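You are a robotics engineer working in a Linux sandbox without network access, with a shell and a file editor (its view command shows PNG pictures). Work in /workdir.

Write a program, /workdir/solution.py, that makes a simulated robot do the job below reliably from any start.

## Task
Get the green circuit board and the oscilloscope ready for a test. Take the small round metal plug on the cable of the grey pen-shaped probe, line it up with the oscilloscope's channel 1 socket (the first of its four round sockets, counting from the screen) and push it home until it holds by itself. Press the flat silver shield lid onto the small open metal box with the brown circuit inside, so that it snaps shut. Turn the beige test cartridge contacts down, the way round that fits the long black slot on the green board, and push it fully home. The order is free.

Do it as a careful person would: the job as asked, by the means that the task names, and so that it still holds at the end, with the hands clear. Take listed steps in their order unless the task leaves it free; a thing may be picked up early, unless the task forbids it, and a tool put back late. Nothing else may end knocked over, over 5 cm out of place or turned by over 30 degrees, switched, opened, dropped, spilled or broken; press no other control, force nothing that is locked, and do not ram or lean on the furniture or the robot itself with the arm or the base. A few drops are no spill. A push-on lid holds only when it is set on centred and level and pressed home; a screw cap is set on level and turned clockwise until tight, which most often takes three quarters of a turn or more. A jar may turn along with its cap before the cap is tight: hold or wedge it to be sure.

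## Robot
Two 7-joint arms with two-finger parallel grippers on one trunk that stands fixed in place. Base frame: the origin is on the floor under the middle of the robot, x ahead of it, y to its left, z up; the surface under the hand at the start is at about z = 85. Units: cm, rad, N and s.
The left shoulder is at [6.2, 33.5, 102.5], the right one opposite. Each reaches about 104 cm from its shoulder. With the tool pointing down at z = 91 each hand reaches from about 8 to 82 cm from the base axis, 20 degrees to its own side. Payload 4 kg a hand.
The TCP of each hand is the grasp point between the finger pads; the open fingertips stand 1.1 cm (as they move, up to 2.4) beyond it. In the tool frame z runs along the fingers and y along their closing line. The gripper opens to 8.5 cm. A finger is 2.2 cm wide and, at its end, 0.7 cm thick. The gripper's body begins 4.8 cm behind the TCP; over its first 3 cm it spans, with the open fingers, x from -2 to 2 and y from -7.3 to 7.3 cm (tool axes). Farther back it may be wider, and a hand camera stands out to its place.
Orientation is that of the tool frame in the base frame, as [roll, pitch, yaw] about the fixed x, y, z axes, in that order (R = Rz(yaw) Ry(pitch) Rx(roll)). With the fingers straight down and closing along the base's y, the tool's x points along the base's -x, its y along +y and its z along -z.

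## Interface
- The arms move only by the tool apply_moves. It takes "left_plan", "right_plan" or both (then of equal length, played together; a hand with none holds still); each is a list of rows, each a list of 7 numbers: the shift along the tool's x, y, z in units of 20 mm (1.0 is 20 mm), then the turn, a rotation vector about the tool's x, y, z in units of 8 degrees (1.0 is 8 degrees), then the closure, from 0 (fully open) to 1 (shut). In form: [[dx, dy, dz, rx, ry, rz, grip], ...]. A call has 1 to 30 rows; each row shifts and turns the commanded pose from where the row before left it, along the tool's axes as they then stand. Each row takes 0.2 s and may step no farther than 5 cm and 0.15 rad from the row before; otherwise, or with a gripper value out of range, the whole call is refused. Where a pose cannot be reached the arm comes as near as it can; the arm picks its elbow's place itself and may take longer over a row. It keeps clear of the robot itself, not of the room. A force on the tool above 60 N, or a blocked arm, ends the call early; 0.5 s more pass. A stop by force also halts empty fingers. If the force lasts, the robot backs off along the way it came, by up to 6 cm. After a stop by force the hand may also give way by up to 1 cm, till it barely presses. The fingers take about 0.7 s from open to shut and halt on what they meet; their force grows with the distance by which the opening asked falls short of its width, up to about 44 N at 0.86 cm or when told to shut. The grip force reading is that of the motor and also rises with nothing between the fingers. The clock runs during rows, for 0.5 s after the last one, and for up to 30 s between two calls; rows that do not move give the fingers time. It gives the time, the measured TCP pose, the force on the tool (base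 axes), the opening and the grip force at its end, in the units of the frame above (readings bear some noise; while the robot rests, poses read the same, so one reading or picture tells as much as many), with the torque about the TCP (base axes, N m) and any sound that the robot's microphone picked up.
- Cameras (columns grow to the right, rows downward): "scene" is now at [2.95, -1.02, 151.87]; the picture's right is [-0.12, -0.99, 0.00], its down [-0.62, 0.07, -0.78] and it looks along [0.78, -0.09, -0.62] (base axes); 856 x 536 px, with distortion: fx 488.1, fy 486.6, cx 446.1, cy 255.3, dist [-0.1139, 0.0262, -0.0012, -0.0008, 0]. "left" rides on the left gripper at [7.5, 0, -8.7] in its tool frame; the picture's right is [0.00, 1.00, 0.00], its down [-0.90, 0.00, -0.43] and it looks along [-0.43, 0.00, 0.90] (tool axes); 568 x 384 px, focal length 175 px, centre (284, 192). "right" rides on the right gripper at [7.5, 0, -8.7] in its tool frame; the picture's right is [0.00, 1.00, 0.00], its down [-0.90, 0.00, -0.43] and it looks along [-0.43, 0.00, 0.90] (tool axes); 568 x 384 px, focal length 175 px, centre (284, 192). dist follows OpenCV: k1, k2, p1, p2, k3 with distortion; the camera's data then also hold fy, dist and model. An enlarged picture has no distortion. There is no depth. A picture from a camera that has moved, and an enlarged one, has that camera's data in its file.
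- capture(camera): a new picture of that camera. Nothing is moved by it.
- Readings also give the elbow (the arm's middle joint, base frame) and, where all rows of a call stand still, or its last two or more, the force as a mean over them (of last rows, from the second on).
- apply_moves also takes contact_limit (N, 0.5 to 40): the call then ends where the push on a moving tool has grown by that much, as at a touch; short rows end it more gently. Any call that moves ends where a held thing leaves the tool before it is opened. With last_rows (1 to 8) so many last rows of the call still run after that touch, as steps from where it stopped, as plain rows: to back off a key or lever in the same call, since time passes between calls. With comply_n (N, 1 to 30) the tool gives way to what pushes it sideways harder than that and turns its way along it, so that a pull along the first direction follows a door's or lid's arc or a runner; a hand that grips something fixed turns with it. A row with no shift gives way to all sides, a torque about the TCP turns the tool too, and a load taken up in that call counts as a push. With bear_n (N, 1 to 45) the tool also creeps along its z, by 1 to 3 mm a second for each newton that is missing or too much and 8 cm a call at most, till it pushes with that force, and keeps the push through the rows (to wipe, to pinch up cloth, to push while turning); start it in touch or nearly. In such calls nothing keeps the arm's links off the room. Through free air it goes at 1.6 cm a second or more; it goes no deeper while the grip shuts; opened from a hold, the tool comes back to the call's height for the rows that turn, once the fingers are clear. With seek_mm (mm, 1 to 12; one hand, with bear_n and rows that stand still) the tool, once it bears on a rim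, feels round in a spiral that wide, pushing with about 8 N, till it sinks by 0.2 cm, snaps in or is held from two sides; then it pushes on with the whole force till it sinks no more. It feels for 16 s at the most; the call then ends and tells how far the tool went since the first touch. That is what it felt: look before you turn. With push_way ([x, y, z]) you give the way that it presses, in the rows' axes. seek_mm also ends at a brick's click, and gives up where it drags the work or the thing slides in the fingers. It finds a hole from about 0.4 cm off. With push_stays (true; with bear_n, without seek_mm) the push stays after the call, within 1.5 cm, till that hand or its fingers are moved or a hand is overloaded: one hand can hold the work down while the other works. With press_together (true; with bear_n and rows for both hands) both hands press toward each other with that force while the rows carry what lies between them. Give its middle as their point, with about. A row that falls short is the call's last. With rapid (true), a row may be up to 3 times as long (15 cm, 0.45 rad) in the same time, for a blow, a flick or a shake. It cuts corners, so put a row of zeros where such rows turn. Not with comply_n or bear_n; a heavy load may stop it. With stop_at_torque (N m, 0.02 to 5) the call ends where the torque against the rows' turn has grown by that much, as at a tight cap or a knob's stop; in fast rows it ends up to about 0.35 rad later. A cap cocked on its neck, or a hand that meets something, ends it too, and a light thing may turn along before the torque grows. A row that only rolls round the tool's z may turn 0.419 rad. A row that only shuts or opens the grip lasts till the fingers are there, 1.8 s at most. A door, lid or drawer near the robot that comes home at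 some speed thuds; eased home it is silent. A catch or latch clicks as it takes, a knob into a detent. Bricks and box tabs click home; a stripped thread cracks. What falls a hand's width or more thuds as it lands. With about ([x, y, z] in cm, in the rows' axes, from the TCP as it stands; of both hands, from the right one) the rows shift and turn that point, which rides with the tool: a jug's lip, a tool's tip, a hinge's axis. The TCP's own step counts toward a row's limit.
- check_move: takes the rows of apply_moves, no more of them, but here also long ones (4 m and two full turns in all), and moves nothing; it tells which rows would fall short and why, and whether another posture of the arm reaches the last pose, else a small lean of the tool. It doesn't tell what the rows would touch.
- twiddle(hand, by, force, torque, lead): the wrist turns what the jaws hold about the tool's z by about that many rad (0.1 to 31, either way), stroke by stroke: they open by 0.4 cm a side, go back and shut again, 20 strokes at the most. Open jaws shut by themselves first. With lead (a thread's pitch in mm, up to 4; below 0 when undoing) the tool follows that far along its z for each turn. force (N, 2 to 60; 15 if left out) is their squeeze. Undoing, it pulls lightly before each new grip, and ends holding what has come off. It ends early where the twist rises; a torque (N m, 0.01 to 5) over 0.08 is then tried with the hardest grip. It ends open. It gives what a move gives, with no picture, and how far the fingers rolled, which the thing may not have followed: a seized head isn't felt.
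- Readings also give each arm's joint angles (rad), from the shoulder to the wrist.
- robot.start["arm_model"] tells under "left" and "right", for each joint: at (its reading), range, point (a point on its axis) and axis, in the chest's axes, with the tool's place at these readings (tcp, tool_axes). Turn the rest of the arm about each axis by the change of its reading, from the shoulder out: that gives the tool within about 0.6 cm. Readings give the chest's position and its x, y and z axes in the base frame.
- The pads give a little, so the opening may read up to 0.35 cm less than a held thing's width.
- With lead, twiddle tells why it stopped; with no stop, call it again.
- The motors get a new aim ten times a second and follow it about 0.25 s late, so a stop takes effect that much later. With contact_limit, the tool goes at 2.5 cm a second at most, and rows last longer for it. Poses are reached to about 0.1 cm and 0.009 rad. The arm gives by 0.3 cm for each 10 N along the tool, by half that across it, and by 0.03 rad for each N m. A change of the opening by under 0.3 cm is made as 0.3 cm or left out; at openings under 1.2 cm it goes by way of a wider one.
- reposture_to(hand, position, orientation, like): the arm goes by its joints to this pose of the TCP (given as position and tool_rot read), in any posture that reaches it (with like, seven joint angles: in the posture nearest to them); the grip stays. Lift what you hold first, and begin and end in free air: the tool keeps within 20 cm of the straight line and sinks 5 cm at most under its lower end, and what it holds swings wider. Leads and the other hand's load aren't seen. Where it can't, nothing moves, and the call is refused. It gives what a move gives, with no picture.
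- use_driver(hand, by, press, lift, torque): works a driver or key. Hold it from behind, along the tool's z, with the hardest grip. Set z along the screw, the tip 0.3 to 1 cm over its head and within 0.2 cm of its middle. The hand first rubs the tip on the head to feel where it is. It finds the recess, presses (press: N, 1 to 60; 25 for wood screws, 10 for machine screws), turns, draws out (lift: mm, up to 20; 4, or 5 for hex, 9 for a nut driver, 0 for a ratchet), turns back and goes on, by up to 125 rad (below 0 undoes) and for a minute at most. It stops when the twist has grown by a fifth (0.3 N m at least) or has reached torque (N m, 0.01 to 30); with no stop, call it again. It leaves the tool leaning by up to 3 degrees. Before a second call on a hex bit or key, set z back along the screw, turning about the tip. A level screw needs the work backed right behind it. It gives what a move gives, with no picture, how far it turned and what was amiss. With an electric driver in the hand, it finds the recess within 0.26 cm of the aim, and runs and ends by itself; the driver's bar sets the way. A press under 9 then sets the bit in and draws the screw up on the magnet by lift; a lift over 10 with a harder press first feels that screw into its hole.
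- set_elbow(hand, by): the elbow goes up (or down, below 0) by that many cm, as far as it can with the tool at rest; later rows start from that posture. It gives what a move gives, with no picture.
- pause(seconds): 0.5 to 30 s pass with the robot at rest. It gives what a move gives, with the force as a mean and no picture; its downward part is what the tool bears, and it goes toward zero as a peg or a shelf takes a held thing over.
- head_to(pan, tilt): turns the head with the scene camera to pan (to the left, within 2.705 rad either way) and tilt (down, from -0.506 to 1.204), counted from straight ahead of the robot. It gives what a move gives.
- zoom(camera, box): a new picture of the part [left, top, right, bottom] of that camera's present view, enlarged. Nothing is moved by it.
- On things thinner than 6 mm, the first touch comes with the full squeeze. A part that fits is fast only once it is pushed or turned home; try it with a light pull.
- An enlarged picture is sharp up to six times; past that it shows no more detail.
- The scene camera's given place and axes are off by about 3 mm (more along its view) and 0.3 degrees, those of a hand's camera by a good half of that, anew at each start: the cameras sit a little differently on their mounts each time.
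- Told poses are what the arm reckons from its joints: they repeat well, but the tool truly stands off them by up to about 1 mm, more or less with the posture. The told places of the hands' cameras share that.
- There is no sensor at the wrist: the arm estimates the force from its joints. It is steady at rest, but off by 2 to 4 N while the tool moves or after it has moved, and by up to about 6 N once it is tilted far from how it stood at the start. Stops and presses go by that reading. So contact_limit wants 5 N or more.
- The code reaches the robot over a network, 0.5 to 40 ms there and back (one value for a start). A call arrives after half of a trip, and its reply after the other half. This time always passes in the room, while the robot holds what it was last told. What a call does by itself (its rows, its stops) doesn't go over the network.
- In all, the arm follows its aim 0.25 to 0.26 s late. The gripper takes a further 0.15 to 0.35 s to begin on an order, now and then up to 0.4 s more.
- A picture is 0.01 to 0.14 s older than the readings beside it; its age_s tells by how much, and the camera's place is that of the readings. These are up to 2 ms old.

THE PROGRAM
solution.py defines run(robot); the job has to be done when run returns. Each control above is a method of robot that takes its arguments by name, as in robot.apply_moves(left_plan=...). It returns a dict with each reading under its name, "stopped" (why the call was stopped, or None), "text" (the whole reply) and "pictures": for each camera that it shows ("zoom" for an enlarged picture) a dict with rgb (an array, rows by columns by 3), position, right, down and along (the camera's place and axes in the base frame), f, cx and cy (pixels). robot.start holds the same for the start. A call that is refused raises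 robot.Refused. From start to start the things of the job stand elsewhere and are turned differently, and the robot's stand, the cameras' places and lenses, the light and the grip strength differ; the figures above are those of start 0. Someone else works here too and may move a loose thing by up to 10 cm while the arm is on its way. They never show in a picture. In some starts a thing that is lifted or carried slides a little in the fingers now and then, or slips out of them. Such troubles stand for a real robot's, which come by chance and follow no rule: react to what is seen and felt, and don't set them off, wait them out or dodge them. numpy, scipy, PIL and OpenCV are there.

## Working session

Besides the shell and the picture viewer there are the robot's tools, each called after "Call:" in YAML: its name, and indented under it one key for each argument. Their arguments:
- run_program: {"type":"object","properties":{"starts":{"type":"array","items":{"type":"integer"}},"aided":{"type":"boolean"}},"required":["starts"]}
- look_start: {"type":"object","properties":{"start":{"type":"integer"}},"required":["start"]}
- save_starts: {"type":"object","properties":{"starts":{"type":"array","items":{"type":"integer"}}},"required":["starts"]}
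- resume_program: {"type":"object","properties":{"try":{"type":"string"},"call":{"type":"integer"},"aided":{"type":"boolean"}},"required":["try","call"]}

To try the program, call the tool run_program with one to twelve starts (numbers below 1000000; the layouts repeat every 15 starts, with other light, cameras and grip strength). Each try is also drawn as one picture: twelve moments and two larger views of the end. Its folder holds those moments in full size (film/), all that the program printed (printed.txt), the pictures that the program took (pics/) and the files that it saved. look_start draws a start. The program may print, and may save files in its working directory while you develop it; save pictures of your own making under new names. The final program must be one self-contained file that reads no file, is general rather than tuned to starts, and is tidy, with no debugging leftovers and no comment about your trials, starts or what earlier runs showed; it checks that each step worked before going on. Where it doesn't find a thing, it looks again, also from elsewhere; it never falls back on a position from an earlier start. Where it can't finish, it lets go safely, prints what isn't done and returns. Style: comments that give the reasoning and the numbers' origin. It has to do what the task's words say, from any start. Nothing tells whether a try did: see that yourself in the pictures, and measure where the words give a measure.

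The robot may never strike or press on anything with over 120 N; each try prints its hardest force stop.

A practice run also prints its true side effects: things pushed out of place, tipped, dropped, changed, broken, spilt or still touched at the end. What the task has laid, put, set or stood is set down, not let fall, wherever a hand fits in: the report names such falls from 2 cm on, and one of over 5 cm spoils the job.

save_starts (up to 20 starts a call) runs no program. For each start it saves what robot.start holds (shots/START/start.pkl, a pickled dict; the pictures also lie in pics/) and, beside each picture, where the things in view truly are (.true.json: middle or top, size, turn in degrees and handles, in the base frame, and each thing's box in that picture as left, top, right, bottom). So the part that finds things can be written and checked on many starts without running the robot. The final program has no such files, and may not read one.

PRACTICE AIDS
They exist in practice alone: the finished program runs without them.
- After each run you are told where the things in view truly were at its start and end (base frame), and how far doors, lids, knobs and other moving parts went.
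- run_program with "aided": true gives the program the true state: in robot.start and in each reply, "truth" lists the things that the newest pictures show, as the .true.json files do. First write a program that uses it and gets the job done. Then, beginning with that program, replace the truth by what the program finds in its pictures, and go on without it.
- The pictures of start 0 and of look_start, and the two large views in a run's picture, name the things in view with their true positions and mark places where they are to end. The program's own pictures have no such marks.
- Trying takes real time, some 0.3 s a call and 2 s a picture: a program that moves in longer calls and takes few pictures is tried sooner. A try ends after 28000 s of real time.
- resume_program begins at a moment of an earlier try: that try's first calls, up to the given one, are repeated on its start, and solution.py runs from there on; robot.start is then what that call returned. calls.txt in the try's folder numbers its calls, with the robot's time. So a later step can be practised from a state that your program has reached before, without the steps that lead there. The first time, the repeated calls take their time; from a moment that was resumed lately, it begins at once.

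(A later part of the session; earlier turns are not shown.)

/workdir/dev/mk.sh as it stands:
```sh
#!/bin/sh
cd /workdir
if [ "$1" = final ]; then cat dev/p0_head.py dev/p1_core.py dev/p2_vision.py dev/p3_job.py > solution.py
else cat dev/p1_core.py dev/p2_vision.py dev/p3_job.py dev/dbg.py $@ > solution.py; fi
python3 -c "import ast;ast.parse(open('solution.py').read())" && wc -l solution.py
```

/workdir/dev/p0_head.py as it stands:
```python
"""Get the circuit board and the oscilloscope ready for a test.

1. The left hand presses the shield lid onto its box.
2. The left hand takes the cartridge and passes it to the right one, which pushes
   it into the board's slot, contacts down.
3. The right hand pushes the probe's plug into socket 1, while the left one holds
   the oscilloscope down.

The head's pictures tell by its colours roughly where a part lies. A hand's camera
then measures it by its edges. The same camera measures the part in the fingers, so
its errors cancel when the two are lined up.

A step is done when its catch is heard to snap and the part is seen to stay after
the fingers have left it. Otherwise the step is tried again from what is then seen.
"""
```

Call:
run_program:
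  starts: [1098,1099,131,1092,71,1077,1010,1011,1012,1014,1015,1016]

```text
start 1098: the program ran to its end; ended at 232 s after 161 calls; force stops 0; side effects: none; picture: runs/046_start1098/film.png
truly, at the start (base frame, cm): probe plug middle [71.3, -54.0, 85.7], turned -90.0 degrees; oscilloscope middle [96.7, 7.8, 94.3], turned -90.0 degrees; modulator box middle [48.9, 9.5, 86.4], turned 100.0 degrees; circuit board middle [66.7, 5.6, 86.3], turned -90.0 degrees; scrap tin middle [48.5, -14.0, 87.0], turned -90.0 degrees
truly, at the end (base frame, cm): probe plug middle [88.8, 5.9, 88.3], turned -91.0 degrees; oscilloscope middle [96.8, 7.8, 94.3], turned -90.0 degrees; modulator box middle [48.9, 9.5, 86.4], turned 100.0 degrees; circuit board middle [66.7, 5.6, 86.3], turned -90.0 degrees; frequency button middle [91.1, 22.0, 98.4], slid to -0.0 (shut 0.0, open 0.2); peak volts button middle [91.1, 22.0, 96.4], slid to -0.0 (shut 0.0, open 0.2); trace up button middle [91.1, 22.0, 94.4], slid to -0.0 (shut 0.0, open 0.2); test cartridge middle [60.2, 4.8, 89.9], turned -90.0 degrees; auto button middle [91.3, -2.3, 99.2], slid to -0.0 (shut 0.0, open 0.2); volts knob middle [90.7, 1.1, 94.0], turned to 0.0 degrees (shut 0.0, open 270.0); trace down button middle [91.1, 22.0, 92.4], slid to -0.0 (shut 0.0, open 0.2); run stop button middle [91.3, -5.7, 99.2], slid to -0.0 (shut 0.0, open 0.2); timebase knob middle [90.7, -2.7, 94.0], turned to 0.0 degrees (shut 0.0, open 270.0); oscilloscope power button middle [91.2, 20.6, 88.0], slid to -0.0 (shut 0.0, open 0.2); wire middle [72.0, 19.5, 85.4]; wire middle [71.4, 19.7, 85.4]
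truly, parts that move: channel switch slides from 0 (shut) to 4 (open) mm: 0 at the start, 0 to 0 on the way, 0 at the end; reset button slides from 0 (shut) to 2 (open) mm: -0 at the start, -0 to -0 on the way, -0 at the end; board power switch slides from 0 (shut) to 5 (open) mm: 0 at the start, 0 to 0 on the way, 0 at the end; output button slides from 0 (shut) to 2 (open) mm: -0 at the start, -0 to -0 on the way, -0 at the end; voltage dial turns from 0 (shut) to 270 (open) degrees: 0 at the start, 0 to 0 on the way, 0 at the end; volts knob turns from 0 (shut) to 270 (open) degrees: 0 at the start, 0 to 0 on the way, 0 at the end; power supply switch turns from 0 (shut) to 24 (open) degrees: -0 at the start, -0 to -0 on the way, -0 at the end; timebase knob turns from 0 (shut) to 270 (open) degrees: 0 at the start, 0 to 0 on the way, 0 at the end
232.3 #161 All three steps are done.

start 1099: the program ran to its end; ended at 243 s after 162 calls; force stops 0; side effects: none; picture: runs/046_start1099/film.png
truly, at the start (base frame, cm): probe plug middle [71.3, -54.0, 85.7], turned -90.0 degrees; oscilloscope middle [96.7, 7.8, 94.3], turned -90.0 degrees; modulator box middle [47.4, 6.1, 86.4], turned 178.0 degrees; circuit board middle [75.7, 7.9, 86.3], turned 6.0 degrees; scrap tin middle [48.5, -14.0, 87.0], turned -90.0 degrees; power connector middle [54.7, 14.6, 86.2], turned -161.0 degrees
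truly, at the end (base frame, cm): probe plug middle [88.8, 5.9, 88.3], turned -91.0 degrees; oscilloscope middle [96.9, 7.8, 94.3], turned -89.0 degrees; modulator box middle [47.4, 6.1, 86.4], turned 177.0 degrees; circuit board middle [75.6, 5.6, 86.3], turned 6.0 degrees; frequency button middle [91.1, 22.0, 98.4], slid to -0.0 (shut 0.0, open 0.2); peak volts button middle [91.1, 22.0, 96.4], slid to -0.0 (shut 0.0, open 0.2); test cartridge middle [77.0, -1.1, 89.9], turned 6.0 degrees; trace up button middle [91.1, 22.0, 94.4], slid to -0.0 (shut 0.0, open 0.2); auto button middle [91.4, -2.3, 99.2], slid to -0.0 (shut 0.0, open 0.2); trace down button middle [91.1, 22.0, 92.4], slid to -0.0 (shut 0.0, open 0.2); volts knob middle [90.8, 1.1, 94.0], turned to 0.0 degrees (shut 0.0, open 270.0); run stop button middle [91.5, -5.7, 99.2], slid to -0.0 (shut 0.0, open 0.2); timebase knob middle [90.9, -2.7, 94.0], turned to 0.0 degrees (shut 0.0, open 270.0); wire middle [61.4, 10.2, 85.5]; wire middle [61.4, 10.8, 85.4]; wire middle [61.1, 10.3, 85.4]
truly, parts that move: channel switch slides from 0 (shut) to 4 (open) mm: -0 at the start, -0 to -0 on the way, 0 at the end; output button slides from 0 (shut) to 2 (open) mm: -0 at the start, -0 to -0 on the way, -0 at the end; oscilloscope power button slides from 0 (shut) to 2 (open) mm: -0 at the start, -0 to -0 on the way, -0 at the end; voltage dial turns from 0 (shut) to 270 (open) degrees: 0 at the start, 0 to 0 on the way, 0 at the end; power supply switch turns from 0 (shut) to 24 (open) degrees: -0 at the start, -0 to -0 on the way, -0 at the end; volts knob turns from 0 (shut) to 270 (open) degrees: 0 at the start, 0 to 0 on the way, 0 at the end; timebase knob turns from 0 (shut) to 270 (open) degrees: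 0 at the start, 0 to 0 on the way, 0 at the end; auto button slides from 0 (shut) to 2 (open) mm: -0 at the start, -0 to -0 on the way, -0 at the end
242.7 #162 All three steps are done.

start 131: the program ran to its end; ended at 261 s after 181 calls; force stops 0; side effects: none; picture: runs/046_start131/film.png
truly, at the start (base frame, cm): probe plug middle [71.3, -49.0, 85.7], turned -90.0 degrees; oscilloscope middle [96.6, 12.8, 94.3], turned -90.0 degrees; modulator box middle [52.2, 29.8, 86.4], turned 14.0 degrees; circuit board middle [69.8, 8.7, 86.3], turned -89.0 degrees; scrap tin middle [48.5, -9.0, 87.0], turned -90.0 degrees; board power switch middle [59.6, 16.2, 87.3], slid to 0.0 (shut 0.0, open 0.5)
truly, at the end (base frame, cm): probe plug middle [88.8, 10.9, 88.3], turned -91.0 degrees; oscilloscope middle [96.8, 12.9, 94.3], turned -90.0 degrees; modulator box middle [52.3, 29.7, 86.4], turned 14.0 degrees; circuit board middle [69.8, 8.7, 86.3], turned -89.0 degrees; frequency button middle [91.1, 27.0, 98.4], slid to -0.0 (shut 0.0, open 0.2); peak volts button middle [91.1, 27.0, 96.4], slid to -0.0 (shut 0.0, open 0.2); trace up button middle [91.1, 27.0, 94.4], slid to -0.0 (shut 0.0, open 0.2); auto button middle [91.3, 2.7, 99.2], slid to -0.0 (shut 0.0, open 0.2); volts knob middle [90.7, 6.1, 94.0], turned to 0.0 degrees (shut 0.0, open 270.0); board power switch middle [59.5, 16.2, 87.3], slid to 0.0 (shut 0.0, open 0.5); run stop button middle [91.3, -0.7, 99.2], slid to -0.0 (shut 0.0, open 0.2); timebase knob middle [90.7, 2.3, 94.0], turned to 0.0 degrees (shut 0.0, open 270.0); wire middle [74.2, 22.9, 85.4]; wire middle [74.8, 22.7, 85.4]; wire middle [74.4, 23.1, 85.4]; wire middle [74.1, 23.9, 85.4]
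truly, parts that move: board power switch slides from 0 (shut) to 5 (open) mm: 0 at the start, 0 to 0 on the way, 0 at the end; reset button slides from 0 (shut) to 2 (open) mm: -0 at the start, -0 to -0 on the way, -0 at the end; channel switch slides from 0 (shut) to 4 (open) mm: 0 at the start, 0 to 0 on the way, 0 at the end; output button slides from 0 (shut) to 2 (open) mm: -0 at the start, -0 to -0 on the way, -0 at the end; oscilloscope power button slides from 0 (shut) to 2 (open) mm: -0 at the start, -0 to -0 on the way, -0 at the end; voltage dial turns from 0 (shut) to 270 (open) degrees: 0 at the start, 0 to 0 on the way, 0 at the end; extractor switch turns from 0 (shut) to 24 (open) degrees: -0 at the start, -0 to -0 on the way, -0 at the end; timebase knob turns from 0 (shut) to 270 (open) degrees: 0 at the start, 0 to 0 on the way, 0 at the end
 55.6 #41 Trouble: stopped in row 10 (left hand): the held thing left the tool; the commanded pose is now the measured one.
261.2 #181 All three steps are done.

start 1092: the program ran to its end; ended at 218 s after 161 calls; force stops 0; side effects: none; picture: runs/046_start1092/film.png
truly, at the start (base frame, cm): probe plug middle [71.3, -54.0, 85.7], turned -90.0 degrees; oscilloscope middle [96.6, 7.8, 94.3], turned -90.0 degrees; modulator box middle [56.5, 33.9, 86.4], turned -31.0 degrees; circuit board middle [66.7, 5.6, 86.3], turned -90.0 degrees; scrap tin middle [48.5, -14.0, 87.0], turned -90.0 degrees
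truly, at the end (base frame, cm): probe plug middle [88.7, 5.9, 88.3], turned -90.0 degrees; oscilloscope middle [96.8, 7.8, 94.3], turned -89.0 degrees; modulator box middle [56.6, 33.9, 86.4], turned -31.0 degrees; circuit board middle [66.8, 5.6, 86.3], turned -90.0 degrees; frequency button middle [91.1, 22.0, 98.4], slid to -0.0 (shut 0.0, open 0.2); peak volts button middle [91.1, 22.0, 96.4], slid to -0.0 (shut 0.0, open 0.2); test cartridge middle [60.3, 4.9, 89.9], turned -90.0 degrees; trace up button middle [91.1, 22.0, 94.4], slid to -0.0 (shut 0.0, open 0.2); auto button middle [91.3, -2.3, 99.2], slid to -0.0 (shut 0.0, open 0.2); volts knob middle [90.7, 1.1, 94.0], turned to 0.0 degrees (shut 0.0, open 270.0); run stop button middle [91.3, -5.7, 99.2], slid to -0.0 (shut 0.0, open 0.2); timebase knob middle [90.7, -2.7, 94.0], turned to 0.0 degrees (shut 0.0, open 270.0); oscilloscope power button middle [91.1, 20.6, 88.0], slid to -0.0 (shut 0.0, open 0.2); board power switch middle [56.7, 13.4, 87.3], slid to 0.0 (shut 0.0, open 0.5); wire middle [72.0, 19.6, 85.4]; wire middle [71.4, 19.8, 85.4]
truly, parts that move: reset button slides from 0 (shut) to 2 (open) mm: -0 at the start, -0 to -0 on the way, -0 at the end; board power switch slides from 0 (shut) to 5 (open) mm: 0 at the start, 0 to 0 on the way, 0 at the end; channel switch slides from 0 (shut) to 4 (open) mm: 0 at the start, 0 to 0 on the way, 0 at the end; output button slides from 0 (shut) to 2 (open) mm: -0 at the start, -0 to -0 on the way, -0 at the end; voltage dial turns from 0 (shut) to 270 (open) degrees: 0 at the start, 0 to 0 on the way, 0 at the end; extractor switch turns from 0 (shut) to 24 (open) degrees: -0 at the start, -0 to -0 on the way, -0 at the end; volts knob turns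 from 0 (shut) to 270 (open) degrees: 0 at the start, 0 to 0 on the way, 0 at the end; timebase knob turns from 0 (shut) to 270 (open) degrees: 0 at the start, 0 to 0 on the way, 0 at the end
218.1 #161 All three steps are done.

start 71: the program ran to its end; ended at 226 s after 161 calls; force stops 0; side effects: none; picture: runs/046_start71/film.png
truly, at the start (base frame, cm): probe plug middle [71.3, -49.0, 85.7], turned -90.0 degrees; oscilloscope middle [96.7, 12.8, 94.3], turned -90.0 degrees; modulator box middle [52.2, 29.8, 86.4], turned 14.0 degrees; circuit board middle [69.8, 8.7, 86.3], turned -89.0 degrees; scrap tin middle [48.5, -9.0, 87.0], turned -90.0 degrees
truly, at the end (base frame, cm): probe plug middle [88.8, 10.8, 88.3], turned -90.0 degrees; oscilloscope middle [96.9, 12.9, 94.3], turned -89.0 degrees; modulator box middle [52.2, 29.7, 86.4], turned 14.0 degrees; circuit board middle [69.8, 8.7, 86.3], turned -89.0 degrees; frequency button middle [91.1, 27.0, 98.4], slid to -0.0 (shut 0.0, open 0.2); test cartridge middle [63.3, 7.8, 89.9], turned -89.0 degrees; peak volts button middle [91.1, 27.0, 96.4], slid to -0.0 (shut 0.0, open 0.2); auto button middle [91.5, 2.7, 99.2], slid to -0.0 (shut 0.0, open 0.2); volts knob middle [90.9, 6.1, 94.0], turned to 0.0 degrees (shut 0.0, open 270.0); board power switch middle [59.6, 16.3, 87.3], slid to 0.0 (shut 0.0, open 0.5); run stop button middle [91.6, -0.7, 99.2], slid to -0.0 (shut 0.0, open 0.2); timebase knob middle [90.9, 2.3, 94.0], turned to 0.0 degrees (shut 0.0, open 270.0); wire middle [74.2, 22.9, 85.4]; wire middle [74.9, 22.7, 85.4]; wire middle [74.5, 23.1, 85.4]; wire middle [74.2, 23.9, 85.4]
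truly, parts that move: reset button slides from 0 (shut) to 2 (open) mm: -0 at the start, -0 to -0 on the way, -0 at the end; board power switch slides from 0 (shut) to 5 (open) mm: 0 at the start, 0 to 0 on the way, 0 at the end; channel switch slides from 0 (shut) to 4 (open) mm: 0 at the start, 0 to 0 on the way, 0 at the end; output button slides from 0 (shut) to 2 (open) mm: -0 at the start, -0 to -0 on the way, -0 at the end; voltage dial turns from 0 (shut) to 270 (open) degrees: 0 at the start, 0 to 0 on the way, 0 at the end; extractor switch turns from 0 (shut) to 24 (open) degrees: -0 at the start, -0 to -0 on the way, -0 at the end; timebase knob turns from 0 (shut) to 270 (open) degrees: 0 at the start, 0 to 0 on the way, 0 at the end; trigger level knob turns from 0 (shut) to 270 (open) degrees: 135 at the start, 135 to 135 on the way, 135 at the end
225.5 #161 All three steps are done.

start 1077: the program ran to its end; ended at 235 s after 163 calls; force stops 0; side effects: none; picture: runs/046_start1077/film.png
truly, at the start (base frame, cm): probe plug middle [71.3, -54.0, 85.7], turned -90.0 degrees; oscilloscope middle [96.7, 7.8, 94.3], turned -90.0 degrees; modulator box middle [56.5, 33.9, 86.4], turned -31.0 degrees; circuit board middle [66.7, 5.6, 86.3], turned -90.0 degrees; scrap tin middle [48.5, -14.0, 87.0], turned -90.0 degrees; pulled capacitor middle [54.6, 16.8, 85.5], turned 105.0 degrees; board power switch middle [56.6, 13.3, 87.3], slid to 0.0 (shut 0.0, open 0.5); pulled capacitor middle [56.0, 19.9, 85.5], turned -56.0 degrees; reset button middle [56.5, -1.7, 86.7], slid to -0.0 (shut 0.0, open 0.2)
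truly, at the end (base frame, cm): probe plug middle [88.7, 5.8, 88.3], turned -90.0 degrees; oscilloscope middle [96.8, 7.8, 94.3], turned -89.0 degrees; modulator box middle [56.6, 33.9, 86.4], turned -31.0 degrees; circuit board middle [66.7, 5.6, 86.3], turned -90.0 degrees; frequency button middle [91.1, 22.0, 98.4], slid to -0.0 (shut 0.0, open 0.2); peak volts button middle [91.1, 22.0, 96.4], slid to -0.0 (shut 0.0, open 0.2); trace up button middle [91.1, 22.0, 94.4], slid to -0.0 (shut 0.0, open 0.2); auto button middle [91.4, -2.3, 99.2], slid to -0.0 (shut 0.0, open 0.2); test cartridge middle [60.2, 4.8, 89.9], turned -90.0 degrees; volts knob middle [90.7, 1.0, 94.0], turned to 0.0 degrees (shut 0.0, open 270.0); trace down button middle [91.1, 22.0, 92.4], slid to -0.0 (shut 0.0, open 0.2); run stop button middle [91.4, -5.7, 99.2], slid to -0.0 (shut 0.0, open 0.2); timebase knob middle [90.8, -2.8, 94.0], turned to 0.0 degrees (shut 0.0, open 270.0); oscilloscope power button middle [91.1, 20.6, 88.0], slid to -0.0 (shut 0.0, open 0.2); trigger level knob middle [90.8, -6.3, 94.0], turned to 135.0 degrees (shut 0.0, open 270.0); wire middle [72.0, 19.5, 85.4]
truly, parts that move: board power switch slides from 0 (shut) to 5 (open) mm: 0 at the start, 0 to 0 on the way, -0 at the end; reset button slides from 0 (shut) to 2 (open) mm: -0 at the start, -0 to -0 on the way, -0 at the end; channel switch slides from 0 (shut) to 4 (open) mm: 0 at the start, 0 to 0 on the way, 0 at the end; output button slides from 0 (shut) to 2 (open) mm: -0 at the start, -0 to -0 on the way, -0 at the end; voltage dial turns from 0 (shut) to 270 (open) degrees: 0 at the start, 0 to 0 on the way, 0 at the end; extractor switch turns from 0 (shut) to 24 (open) degrees: -0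 at the start, -0 to -0 on the way, -0 at the end; peak volts button slides from 0 (shut) to 2 (open) mm: -0 at the start, -0 to -0 on the way, -0 at the end; oscilloscope power button slides from 0 (shut) to 2 (open) mm: -0 at the start, -0 to -0 on the way, -0 at the end
235.4 #163 All three steps are done.

start 1010: the program ran to its end; ended at 240 s after 167 calls; force stops 0; side effects: none; picture: runs/046_start1010/film.png
truly, at the start (base frame, cm): probe plug middle [71.3, -59.0, 85.7], turned -90.0 degrees; oscilloscope middle [96.7, 2.8, 94.3], turned -90.0 degrees; modulator box middle [64.0, 28.6, 86.4], turned 46.0 degrees; circuit board middle [66.7, 0.6, 86.3], turned -90.0 degrees; scrap tin middle [48.5, -19.0, 87.0], turned -90.0 degrees
truly, at the end (base frame, cm): probe plug middle [89.1, 0.8, 88.3], turned -90.0 degrees; oscilloscope middle [97.0, 2.9, 94.3], turned -89.0 degrees; modulator box middle [57.2, 30.6, 86.4], turned 47.0 degrees; circuit board middle [66.7, 0.7, 86.3], turned -90.0 degrees; frequency button middle [91.1, 17.0, 98.4], slid to -0.0 (shut 0.0, open 0.2); peak volts button middle [91.1, 17.0, 96.4], slid to -0.0 (shut 0.0, open 0.2); trace up button middle [91.1, 17.0, 94.4], slid to -0.0 (shut 0.0, open 0.2); auto button middle [91.7, -7.3, 99.2], slid to -0.0 (shut 0.0, open 0.2); test cartridge middle [60.2, -0.1, 89.9], turned -90.0 degrees; trace down button middle [91.1, 17.0, 92.4], slid to -0.0 (shut 0.0, open 0.2); volts knob middle [91.1, -4.0, 94.0], turned to 0.0 degrees (shut 0.0, open 270.0); run stop button middle [91.8, -10.7, 99.2], slid to -0.0 (shut 0.0, open 0.2); timebase knob middle [91.2, -7.8, 94.0], turned to 0.0 degrees (shut 0.0, open 270.0); oscilloscope power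 button middle [91.2, 15.6, 88.0], slid to -0.0 (shut 0.0, open 0.2); trigger level knob middle [91.2, -11.3, 94.0], turned to 135.0 degrees (shut 0.0, open 270.0); wire middle [72.0, 14.6, 85.4]
truly, parts that move: reset button slides from 0 (shut) to 2 (open) mm: -0 at the start, -0 to -0 on the way, -0 at the end; board power switch slides from 0 (shut) to 5 (open) mm: 0 at the start, 0 to 0 on the way, 0 at the end; channel switch slides from 0 (shut) to 4 (open) mm: 0 at the start, 0 to 0 on the way, 0 at the end; output button slides from 0 (shut) to 2 (open) mm: -0 at the start, -0 to -0 on the way, -0 at the end; voltage dial turns from 0 (shut) to 270 (open) degrees: 0 at the start, 0 to 0 on the way, 0 at the end; extractor switch turns from 0 (shut) to 24 (open) degrees: -0 at the start, -0 to -0 on the way, -0 at the end; timebase knob turns from 0 (shut) to 270 (open) degrees: 0 at the start, 0 to 0 on the way, 0 at the end; volts knob turns from 0 (shut) to 270 (open) degrees: 0 at the start, 0 to 0 on the way, 0 at the end
240.1 #167 All three steps are done.

start 1011: the program ran to its end; ended at 221 s after 158 calls; force stops 0; side effects: none; picture: runs/046_start1011/film.png
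truly, at the start (base frame, cm): probe plug middle [71.3, -54.0, 85.7], turned -90.0 degrees; oscilloscope middle [96.7, 7.8, 94.3], turned -90.0 degrees; modulator box middle [63.5, 26.3, 86.4], turned 177.0 degrees; circuit board middle [66.7, 5.6, 86.3], turned -90.0 degrees; scrap tin middle [48.5, -14.0, 87.0], turned -90.0 degrees
truly, at the end (base frame, cm): probe plug middle [89.1, 5.8, 88.3], turned -90.0 degrees; oscilloscope middle [97.0, 7.9, 94.3], turned -89.0 degrees; modulator box middle [63.6, 26.3, 86.4], turned 177.0 degrees; circuit board middle [66.7, 5.6, 86.3], turned -90.0 degrees; frequency button middle [91.1, 22.0, 98.4], slid to -0.0 (shut 0.0, open 0.2); peak volts button middle [91.1, 22.0, 96.4], slid to -0.0 (shut 0.0, open 0.2); trace up button middle [91.1, 22.0, 94.4], slid to -0.0 (shut 0.0, open 0.2); test cartridge middle [60.2, 4.8, 89.9], turned -90.0 degrees; auto button middle [91.7, -2.3, 99.2], slid to -0.0 (shut 0.0, open 0.2); trace down button middle [91.1, 22.0, 92.4], slid to -0.0 (shut 0.0, open 0.2); volts knob middle [91.1, 1.1, 94.0], turned to 0.0 degrees (shut 0.0, open 270.0); run stop button middle [91.8, -5.7, 99.2], slid to -0.0 (shut 0.0, open 0.2); timebase knob middle [91.2, -2.7, 94.0], turned to 0.0 degrees (shut 0.0, open 270.0); oscilloscope power button middle [91.2, 20.6, 88.0], slid to -0.0 (shut 0.0, open 0.2); wire middle [72.0, 19.5, 85.4]; wire middle [71.4, 19.7, 85.4]
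truly, parts that move: reset button slides from 0 (shut) to 2 (open) mm: -0 at the start, -0 to -0 on the way, -0 at the end; board power switch slides from 0 (shut) to 5 (open) mm: 0 at the start, 0 to 0 on the way, 0 at the end; channel switch slides from 0 (shut) to 4 (open) mm: 0 at the start, 0 to 0 on the way, 0 at the end; output button slides from 0 (shut) to 2 (open) mm: -0 at the start, -0 to -0 on the way, -0 at the end; voltage dial turns from 0 (shut) to 270 (open) degrees: 0 at the start, 0 to 0 on the way, 0 at the end; extractor switch turns from 0 (shut) to 24 (open) degrees: -0 at the start, -0 to -0 on the way, -0 at the end; timebase knob turns from 0 (shut) to 270 (open) degrees: 0 at the start, 0 to 0 on the way, 0 at the end; volts knob turns from 0 (shut) to 270 (open) degrees: 0 at the start, 0 to 0 on the way, 0 at the end
221.0 #158 All three steps are done.

start 1012: the program ran to its end; ended at 222 s after 160 calls; force stops 0; side effects: none; picture: runs/046_start1012/film.png
truly, at the start (base frame, cm): probe plug middle [71.3, -54.0, 85.7], turned -90.0 degrees; oscilloscope middle [96.7, 7.8, 94.3], turned -90.0 degrees; modulator box middle [51.4, 37.1, 86.4], turned -51.0 degrees; circuit board middle [66.7, 5.6, 86.3], turned -90.0 degrees; scrap tin middle [48.5, -14.0, 87.0], turned -90.0 degrees; reset button middle [56.5, -1.7, 86.7], slid to -0.0 (shut 0.0, open 0.2)
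truly, at the end (base frame, cm): probe plug middle [88.9, 5.8, 88.3], turned -90.0 degrees; oscilloscope middle [96.9, 7.9, 94.3], turned -89.0 degrees; modulator box middle [51.4, 37.1, 86.4], turned -51.0 degrees; circuit board middle [66.7, 5.6, 86.3], turned -90.0 degrees; frequency button middle [91.1, 22.0, 98.4], slid to -0.0 (shut 0.0, open 0.2); peak volts button middle [91.1, 22.0, 96.4], slid to -0.0 (shut 0.0, open 0.2); test cartridge middle [60.2, 4.8, 89.9], turned -90.0 degrees; trace up button middle [91.1, 22.0, 94.4], slid to -0.0 (shut 0.0, open 0.2); auto button middle [91.5, -2.3, 99.2], slid to -0.0 (shut 0.0, open 0.2); volts knob middle [90.9, 1.1, 94.0], turned to 0.0 degrees (shut 0.0, open 270.0); trace down button middle [91.1, 22.0, 92.4], slid to -0.0 (shut 0.0, open 0.2); run stop button middle [91.5, -5.7, 99.2], slid to -0.0 (shut 0.0, open 0.2); timebase knob middle [90.9, -2.7, 94.0], turned to 0.0 degrees (shut 0.0, open 270.0); oscilloscope power button middle [91.2, 20.6, 88.0], slid to -0.0 (shut 0.0, open 0.2); wire middle [72.0, 19.5, 85.4]; wire middle [71.4, 19.7, 85.4]
truly, parts that move: reset button slides from 0 (shut) to 2 (open) mm: -0 at the start, -0 to -0 on the way, -0 at the end; board power switch slides from 0 (shut) to 5 (open) mm: 0 at the start, 0 to 0 on the way, 0 at the end; channel switch slides from 0 (shut) to 4 (open) mm: 0 at the start, 0 to 0 on the way, 0 at the end; frequency button slides from 0 (shut) to 2 (open) mm: -0 at the start, -0 to -0 on the way, -0 at the end; output button slides from 0 (shut) to 2 (open) mm: -0 at the start, -0 to -0 on the way, -0 at the end; oscilloscope power button slides from 0 (shut) to 2 (open) mm: -0 at the start, -0 to -0 on the way, -0 at the end; voltage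 dial turns from 0 (shut) to 270 (open) degrees: 0 at the start, 0 to 0 on the way, 0 at the end; extractor switch turns from 0 (shut) to 24 (open) degrees: -0 at the start, -0 to -0 on the way, -0 at the end
222.0 #160 All three steps are done.

start 1014: the program ran to its end; ended at 236 s after 158 calls; force stops 0; side effects: none; picture: runs/046_start1014/film.png
truly, at the start (base frame, cm): probe plug middle [71.3, -54.0, 85.7], turned -90.0 degrees; oscilloscope middle [96.7, 7.8, 94.3], turned -90.0 degrees; modulator box middle [65.1, 37.3, 86.4], turned -142.0 degrees; circuit board middle [66.7, 5.6, 86.3], turned -90.0 degrees; scrap tin middle [48.5, -14.0, 87.0], turned -90.0 degrees; board power switch middle [56.6, 13.3, 87.3], slid to 0.0 (shut 0.0, open 0.5)
truly, at the end (base frame, cm): probe plug middle [88.7, 5.9, 88.3], turned -90.0 degrees; oscilloscope middle [96.7, 7.8, 94.3], turned -90.0 degrees; modulator box middle [65.1, 37.3, 86.4], turned -142.0 degrees; circuit board middle [66.8, 5.6, 86.3], turned -90.0 degrees; frequency button middle [91.1, 22.0, 98.4], slid to -0.0 (shut 0.0, open 0.2); peak volts button middle [91.1, 22.0, 96.4], slid to -0.0 (shut 0.0, open 0.2); test cartridge middle [60.2, 4.9, 89.9], turned -90.0 degrees; trace up button middle [91.1, 22.0, 94.4], slid to -0.0 (shut 0.0, open 0.2); auto button middle [91.2, -2.3, 99.2], slid to -0.0 (shut 0.0, open 0.2); volts knob middle [90.6, 1.1, 94.0], turned to 0.0 degrees (shut 0.0, open 270.0); trace down button middle [91.1, 22.0, 92.4], slid to -0.0 (shut 0.0, open 0.2); run stop button middle [91.2, -5.7, 99.2], slid to -0.0 (shut 0.0, open 0.2); timebase knob middle [90.6, -2.7, 94.0], turned to 0.0 degrees (shut 0.0, open 270.0); oscilloscope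 power button middle [91.1, 20.6, 88.0], slid to -0.0 (shut 0.0, open 0.2); board power switch middle [56.7, 13.4, 87.3], slid to 0.0 (shut 0.0, open 0.5); wire middle [72.0, 19.6, 85.4]
truly, parts that move: board power switch slides from 0 (shut) to 5 (open) mm: 0 at the start, 0 to 0 on the way, 0 at the end; channel switch slides from 0 (shut) to 4 (open) mm: 0 at the start, 0 to 0 on the way, 0 at the end; output button slides from 0 (shut) to 2 (open) mm: -0 at the start, -0 to -0 on the way, -0 at the end; oscilloscope power button slides from 0 (shut) to 2 (open) mm: -0 at the start, -0 to -0 on the way, -0 at the end; voltage dial turns from 0 (shut) to 270 (open) degrees: 0 at the start, 0 to 0 on the way, 0 at the end; power supply switch turns from 0 (shut) to 24 (open) degrees: -0 at the start, -0 to -0 on the way, -0 at the end; timebase knob turns from 0 (shut) to 270 (open) degrees: 0 at the start, 0 to 0 on the way, 0 at the end; reset button slides from 0 (shut) to 2 (open) mm: -0 at the start, -0 to -0 on the way, -0 at the end
236.0 #158 All three steps are done.

start 1015: the program ran to its end; ended at 228 s after 162 calls; force stops 0; side effects: none; picture: runs/046_start1015/film.png
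truly, at the start (base frame, cm): probe plug middle [71.3, -49.0, 85.7], turned -90.0 degrees; oscilloscope middle [96.7, 12.8, 94.3], turned -90.0 degrees; modulator box middle [63.7, 36.0, 86.4], turned 104.0 degrees; circuit board middle [66.7, 10.6, 86.3], turned -90.0 degrees; scrap tin middle [48.5, -9.0, 87.0], turned -90.0 degrees; reset button middle [56.5, 3.3, 86.7], slid to -0.0 (shut 0.0, open 0.2); board power switch middle [56.6, 18.3, 87.3], slid to 0.0 (shut 0.0, open 0.5); pulled capacitor middle [54.6, 21.8, 85.5], turned 105.0 degrees
truly, at the end (base frame, cm): probe plug middle [89.0, 10.8, 88.3], turned -90.0 degrees; oscilloscope middle [96.9, 12.9, 94.3], turned -89.0 degrees; modulator box middle [63.8, 36.0, 86.4], turned 104.0 degrees; circuit board middle [66.7, 10.6, 86.3], turned -90.0 degrees; frequency button middle [91.1, 27.0, 98.4], slid to -0.0 (shut 0.0, open 0.2); peak volts button middle [91.1, 27.0, 96.4], slid to -0.0 (shut 0.0, open 0.2); test cartridge middle [60.2, 9.8, 89.9], turned -90.0 degrees; auto button middle [91.6, 2.7, 99.2], slid to -0.0 (shut 0.0, open 0.2); volts knob middle [90.9, 6.1, 94.0], turned to 0.0 degrees (shut 0.0, open 270.0); run stop button middle [91.6, -0.7, 99.2], slid to -0.0 (shut 0.0, open 0.2); timebase knob middle [91.0, 2.3, 94.0], turned to 0.0 degrees (shut 0.0, open 270.0); board power switch middle [56.6, 18.3, 87.3], slid to 0.0 (shut 0.0, open 0.5); wire middle [72.0, 24.5, 85.4]; wire middle [71.3, 24.7, 85.4]; wire middle [71.6, 24.9, 85.4]; pulled capacitor middle [60.0, 22.5, 85.5], turned -154.0 degrees
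truly, parts that move: reset button slides from 0 (shut) to 2 (open) mm: -0 at the start, -0 to -0 on the way, -0 at the end; board power switch slides from 0 (shut) to 5 (open) mm: 0 at the start, 0 to 0 on the way, 0 at the end; channel switch slides from 0 (shut) to 4 (open) mm: 0 at the start, 0 to 0 on the way, 0 at the end; output button slides from 0 (shut) to 2 (open) mm: -0 at the start, -0 to -0 on the way, -0 at the end; trace up button slides from 0 (shut) to 2 (open) mm: -0 at the start, -0 to -0 on the way, -0 at the end; peak volts button slides from 0 (shut) to 2 (open) mm: -0 at the start, -0 to -0 on the way, -0 at the end; oscilloscope power button slides from 0 (shut) to 2 (open) mm: -0 at the start, -0 to -0 on the way, -0 at the end; voltage dial turns from 0 (shut) to 270 (open) degrees: 0 at the start, 0 to 0 on the way, 0 at the end
227.5 #162 All three steps are done.

start 1016: the program ran to its end; ended at 227 s after 160 calls; force stops 0; side effects: none; picture: runs/046_start1016/film.png
truly, at the start (base frame, cm): probe plug middle [71.3, -49.0, 85.7], turned -90.0 degrees; oscilloscope middle [96.7, 12.8, 94.3], turned -90.0 degrees; modulator box middle [52.2, 29.8, 86.4], turned 14.0 degrees; circuit board middle [69.8, 8.7, 86.3], turned -89.0 degrees; scrap tin middle [48.5, -9.0, 87.0], turned -90.0 degrees
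truly, at the end (base frame, cm): probe plug middle [88.8, 10.9, 88.3], turned -90.0 degrees; oscilloscope middle [96.8, 12.8, 94.3], turned -90.0 degrees; modulator box middle [52.3, 29.8, 86.4], turned 14.0 degrees; circuit board middle [69.8, 8.7, 86.3], turned -89.0 degrees; frequency button middle [91.1, 27.0, 98.4], slid to -0.0 (shut 0.0, open 0.2); test cartridge middle [63.3, 7.8, 89.9], turned -89.0 degrees; peak volts button middle [91.1, 27.0, 96.4], slid to -0.0 (shut 0.0, open 0.2); auto button middle [91.3, 2.7, 99.2], slid to -0.0 (shut 0.0, open 0.2); volts knob middle [90.7, 6.1, 94.0], turned to 0.0 degrees (shut 0.0, open 270.0); board power switch middle [59.6, 16.3, 87.3], slid to 0.0 (shut 0.0, open 0.5); run stop button middle [91.3, -0.7, 99.2], slid to -0.0 (shut 0.0, open 0.2); timebase knob middle [90.7, 2.3, 94.0], turned to 0.0 degrees (shut 0.0, open 270.0); wire middle [74.2, 22.9, 85.4]; wire middle [74.9, 22.7, 85.4]; wire middle [74.5, 23.1, 85.4]; wire middle [74.2, 23.9, 85.4]
truly, parts that move: board power switch slides from 0 (shut) to 5 (open) mm: 0 at the start, 0 to 0 on the way, 0 at the end; channel switch slides from 0 (shut) to 4 (open) mm: 0 at the start, 0 to 0 on the way, 0 at the end; output button slides from 0 (shut) to 2 (open) mm: -0 at the start, -0 to -0 on the way, -0 at the end; voltage dial turns from 0 (shut) to 270 (open) degrees: 0 at the start, 0 to 0 on the way, 0 at the end; extractor switch turns from 0 (shut) to 24 (open) degrees: -0 at the start, -0 to -0 on the way, -0 at the end; timebase knob turns from 0 (shut) to 270 (open) degrees: 0 at the start, 0 to 0 on the way, 0 at the end; trigger level knob turns from 0 (shut) to 270 (open) degrees: 135 at the start, 135 to 135 on the way, 135 at the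 end; reset button slides from 0 (shut) to 2 (open) mm: -0 at the start, -0 to -0 on the way, -0 at the end
227.2 #160 All three steps are done.
```

```bash
cd /workdir; sh dev/mk.sh final; cp solution.py dev/final_v11.py; for n in 1_core 2_vision 3_job; do cp dev/p$n.py dev/p${n}_v11.py; done
awk 'length>120{print FILENAME": "FNR" too long"}' solution.py; grep -nEi 'trial|debug|start [0-9]|earlier run|TODO|open\(|pickle|truth' solution.py; python3 -m pyflakes solution.py 2>&1 | head; diff dev/final_v10.py solution.py
```

```text
1445 solution.py
python3.13: No module named pyflakes
105a106,108
> WOOD = np.array([182, 142, 93])   # the bare bench as a well set camera shows it
> 
> 
107c110
<     """An undistorted picture with the pose of its camera (right, down, along)."""
---
>     """An undistorted picture with the pose of its camera (right, down, along), rid of that camera's `gains`."""
109c112
<     def __init__(self, picture, pose=None):
---
>     def __init__(self, picture, gains=(1, 1, 1), pose=None):
114c117,118
<         self.rgb = np.asarray(picture["rgb"], np.float32)
---
>         # All colours end at the same level, so that a burnt-out white stays white.
>         self.rgb = np.minimum(picture["rgb"] / np.array(gains), 255 / max(gains)).astype(np.float32)
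138a143,153
> def colour_gains(view):
>     """How brightly a camera shows red, green and blue in this light, judged by the bare front of the bench.
> 
>     A colour that is burnt out there is taken to be as bright as the brightest.
>     """
>     pixels = view.pixels(np.array(list(itertools.product(range(32, 45), range(-20, 21), [TABLE]))))
>     columns, rows = pixels[view.inset(pixels) > 0].astype(int).T
>     wood = np.median(view.rgb[rows, columns], axis=0)
>     return np.where(wood < 250, wood / WOOD, max(wood / WOOD))
> 
> 
287c302
<         return View(self.rig.zoom(self.name, centre, half), pose)
---
>         return self.rig.zoom(self.name, centre, half, pose)
315a331
>         self.gains = dict.fromkeys(("scene", "left", "right"), (1, 1, 1))
332c348
<     def zoom(self, camera, centre, half):
---
>     def zoom(self, camera, centre, half, pose=None):
334c350
<         return self.ask("zoom", camera=camera, box=box)["pictures"]["zoom"]
---
>         return View(self.ask("zoom", camera=camera, box=box)["pictures"]["zoom"], self.gains[camera], pose)
340c356,362
<         return View(self.zoom("scene", self.head_centre, half))
---
>         return self.zoom("scene", self.head_centre, half)
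> 
>     def balance(self):
>         """Learn each camera's gains. The hands start over the front of the bench; the head has to look down at it."""
>         views = {hand: View(self.robot.start["pictures"][hand]) for hand in ("left", "right")}
>         views["scene"] = self.look(0, 54, 26)
>         self.gains = {camera: colour_gains(view) for camera, view in views.items()}
666c688
< GREY = colour(saturation=(0, 0.27), value=(0.3, 1))
---
> GREY = colour(saturation=(0, 0.32), value=(0.3, 1))
669c691
< SLATE = colour(saturation=(0, 0.25), value=(0, 0.45))
---
> SLATE = colour(saturation=(0, 0.28), value=(0, 0.45))
675,676c697,698
< BEIGE, NOT_BEIGE = (colour((28, 60), (0.2, 0.47), (0.3, 1), wanted) for wanted in (True, False))
< GOLD = colour((35, 65), (0.25, 0.7), (0.3, 1))
---
> BEIGE, NOT_BEIGE = (colour((28, 70), (0.17, 0.47), (0.3, 1), wanted) for wanted in (True, False))
> GOLD = colour((30, 80), (0.22, 0.7), (0.3, 1))
678c700
< LIME = colour((60, 110), (0.35, 1), (0.15, 1))
---
> LIME = colour((55, 110), (0.35, 1), (0.15, 1))
691,692c713,714
< CARTRIDGE = Part("cartridge", cartridge_edges, height=85.9, least=0.7, size=(5.8, 7.2, 1.4), patches=[
<     (BEIGE, (2.2, 0, 0.7), (1.3, 7.0)),
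---
> CARTRIDGE = Part("cartridge", cartridge_edges, height=85.9, least=0.77, size=(5.8, 7.2, 1.4), patches=[
>     (colour((20, 110), (0.08, 0.6), (0.25, 1)), (2.2, 0, 0.7), (1.3, 7.0)),   # so pale a hue varies widely
726c748
< PLUG = Part("plug", plug_edges, height=85.73, least=0.82, size=(2.7, 1.48, 1.48),
---
> PLUG = Part("plug", plug_edges, height=85.73, least=0.88, size=(2.7, 1.48, 1.48),
967,982c989,1011
<         passed = []
<         for attempt in range(6):
<             guess = self.whereabouts(part, passed)
<             self.travel(hand, vantage(guess) @ shift(0, 0.7 * (attempt % 3), -0.7 * (attempt % 3)))
<             seen = locate([hand.look_round(place(guess), 13)], part, place(guess), (11, 11), part in self.fallen)
<             if seen is not None and norm((place(seen) - place(guess))[:2]) > 1.8:
<                 self.places[part] = seen
<                 continue
<             near = guess if seen is None else seen     # where its colours do not show, its edges still may
<             ends = (0, 180) if part is LID else (0,)   # its patches look alike both ways round
<             pose = self.measure(hand, part, *[near @ turn(end * Z) for end in ends])
<             if pose is not None:
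<                 return pose
<             if seen is None or attempt % 2:
<                 # After two failures the place may be that of a thing that only looks alike.
<                 passed = [place(guess)] if attempt % 2 and not passed else []
---
>         failed = []
>         for attempt in range(8):
>             # A place that has failed twice is that of a thing that only looks alike.
>             passed = [one for one, other in itertools.combinations(failed, 2) if norm(one - other) < 3]
>             guess, seen = self.whereabouts(part, passed), None
>             if hand.stretch(vantage(guess)) < ARM + 3:   # a place far out of reach fails unseen
>                 self.travel(hand, vantage(guess) @ shift(0, 0.7 * (attempt % 3), -0.7 * (attempt % 3)))
>                 view = hand.look_round(place(guess), 13)
>                 seen = locate([view], part, place(guess), (11, 11), part in self.fallen, passed)
>                 if seen is not None and norm((place(seen) - place(guess))[:2]) > 1.8:
>                     self.places[part] = seen
>                     continue
>                 guesses = [seen]
>                 if seen is None:   # glare or shadow may have spoiled one patch; the others still lead to its edges
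>                     near, _ = search([view], part.patches, part.height, place(guess), (2, 2), 0.1,
>                                      [heading(guess[:, 0])])
>                     guesses = [guess, near]
>                 ends = (0, 180) if part is LID else (0,)   # its patches look alike both ways round
>                 pose = self.measure(hand, part, *[one @ turn(end * Z) for one in guesses for end in ends])
>                 if pose is not None:
>                     return pose
>             failed.append(place(guess))
>             if seen is None or len(failed) % 2 == 0:
1395a1425
>         self.rig.balance()
```

```bash
cd /workdir; sed -i 's|# the bare bench as a well set camera shows it|# red, green and blue of the bare bench in a well exposed picture with no cast|' dev/p1_core.py; sh dev/mk.sh final; awk 'length>120{print FILENAME": "FNR" too long"}' solution.py; cp solution.py dev/final_v11.py; cp dev/p1_core.py dev/p1_core_v11.py; grep -n "^WOOD =" solution.py; ls runs | sed 's/.*start//' | sort -n | uniq | tr '\n' ' ' | tail -c 400
```

```text
1445 solution.py
106:WOOD = np.array([182, 142, 93])   # red, green and blue of the bare bench in a well exposed picture with no cast
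50 51 52 54 56 57 58 59 60 61 62 63 64 66 67 68 69 70 71 72 75 76 77 78 79 80 81 82 83 84 85 88 92 93 94 95 96 97 98 99 100 102 103 104 105 106 107 108 109 110 111 112 113 114 115 116 117 118 119 120 121 122 123 124 125 126 127 128 129 130 131 132 133 134 135 136 137 138 139 140 1001 1002 1003 1004 1007 1008 1010 1011 1012 1014 1015 1016 1040 1045 1050 1054 1056 1076 1077 1085 1089 1092 1098 1099 
```

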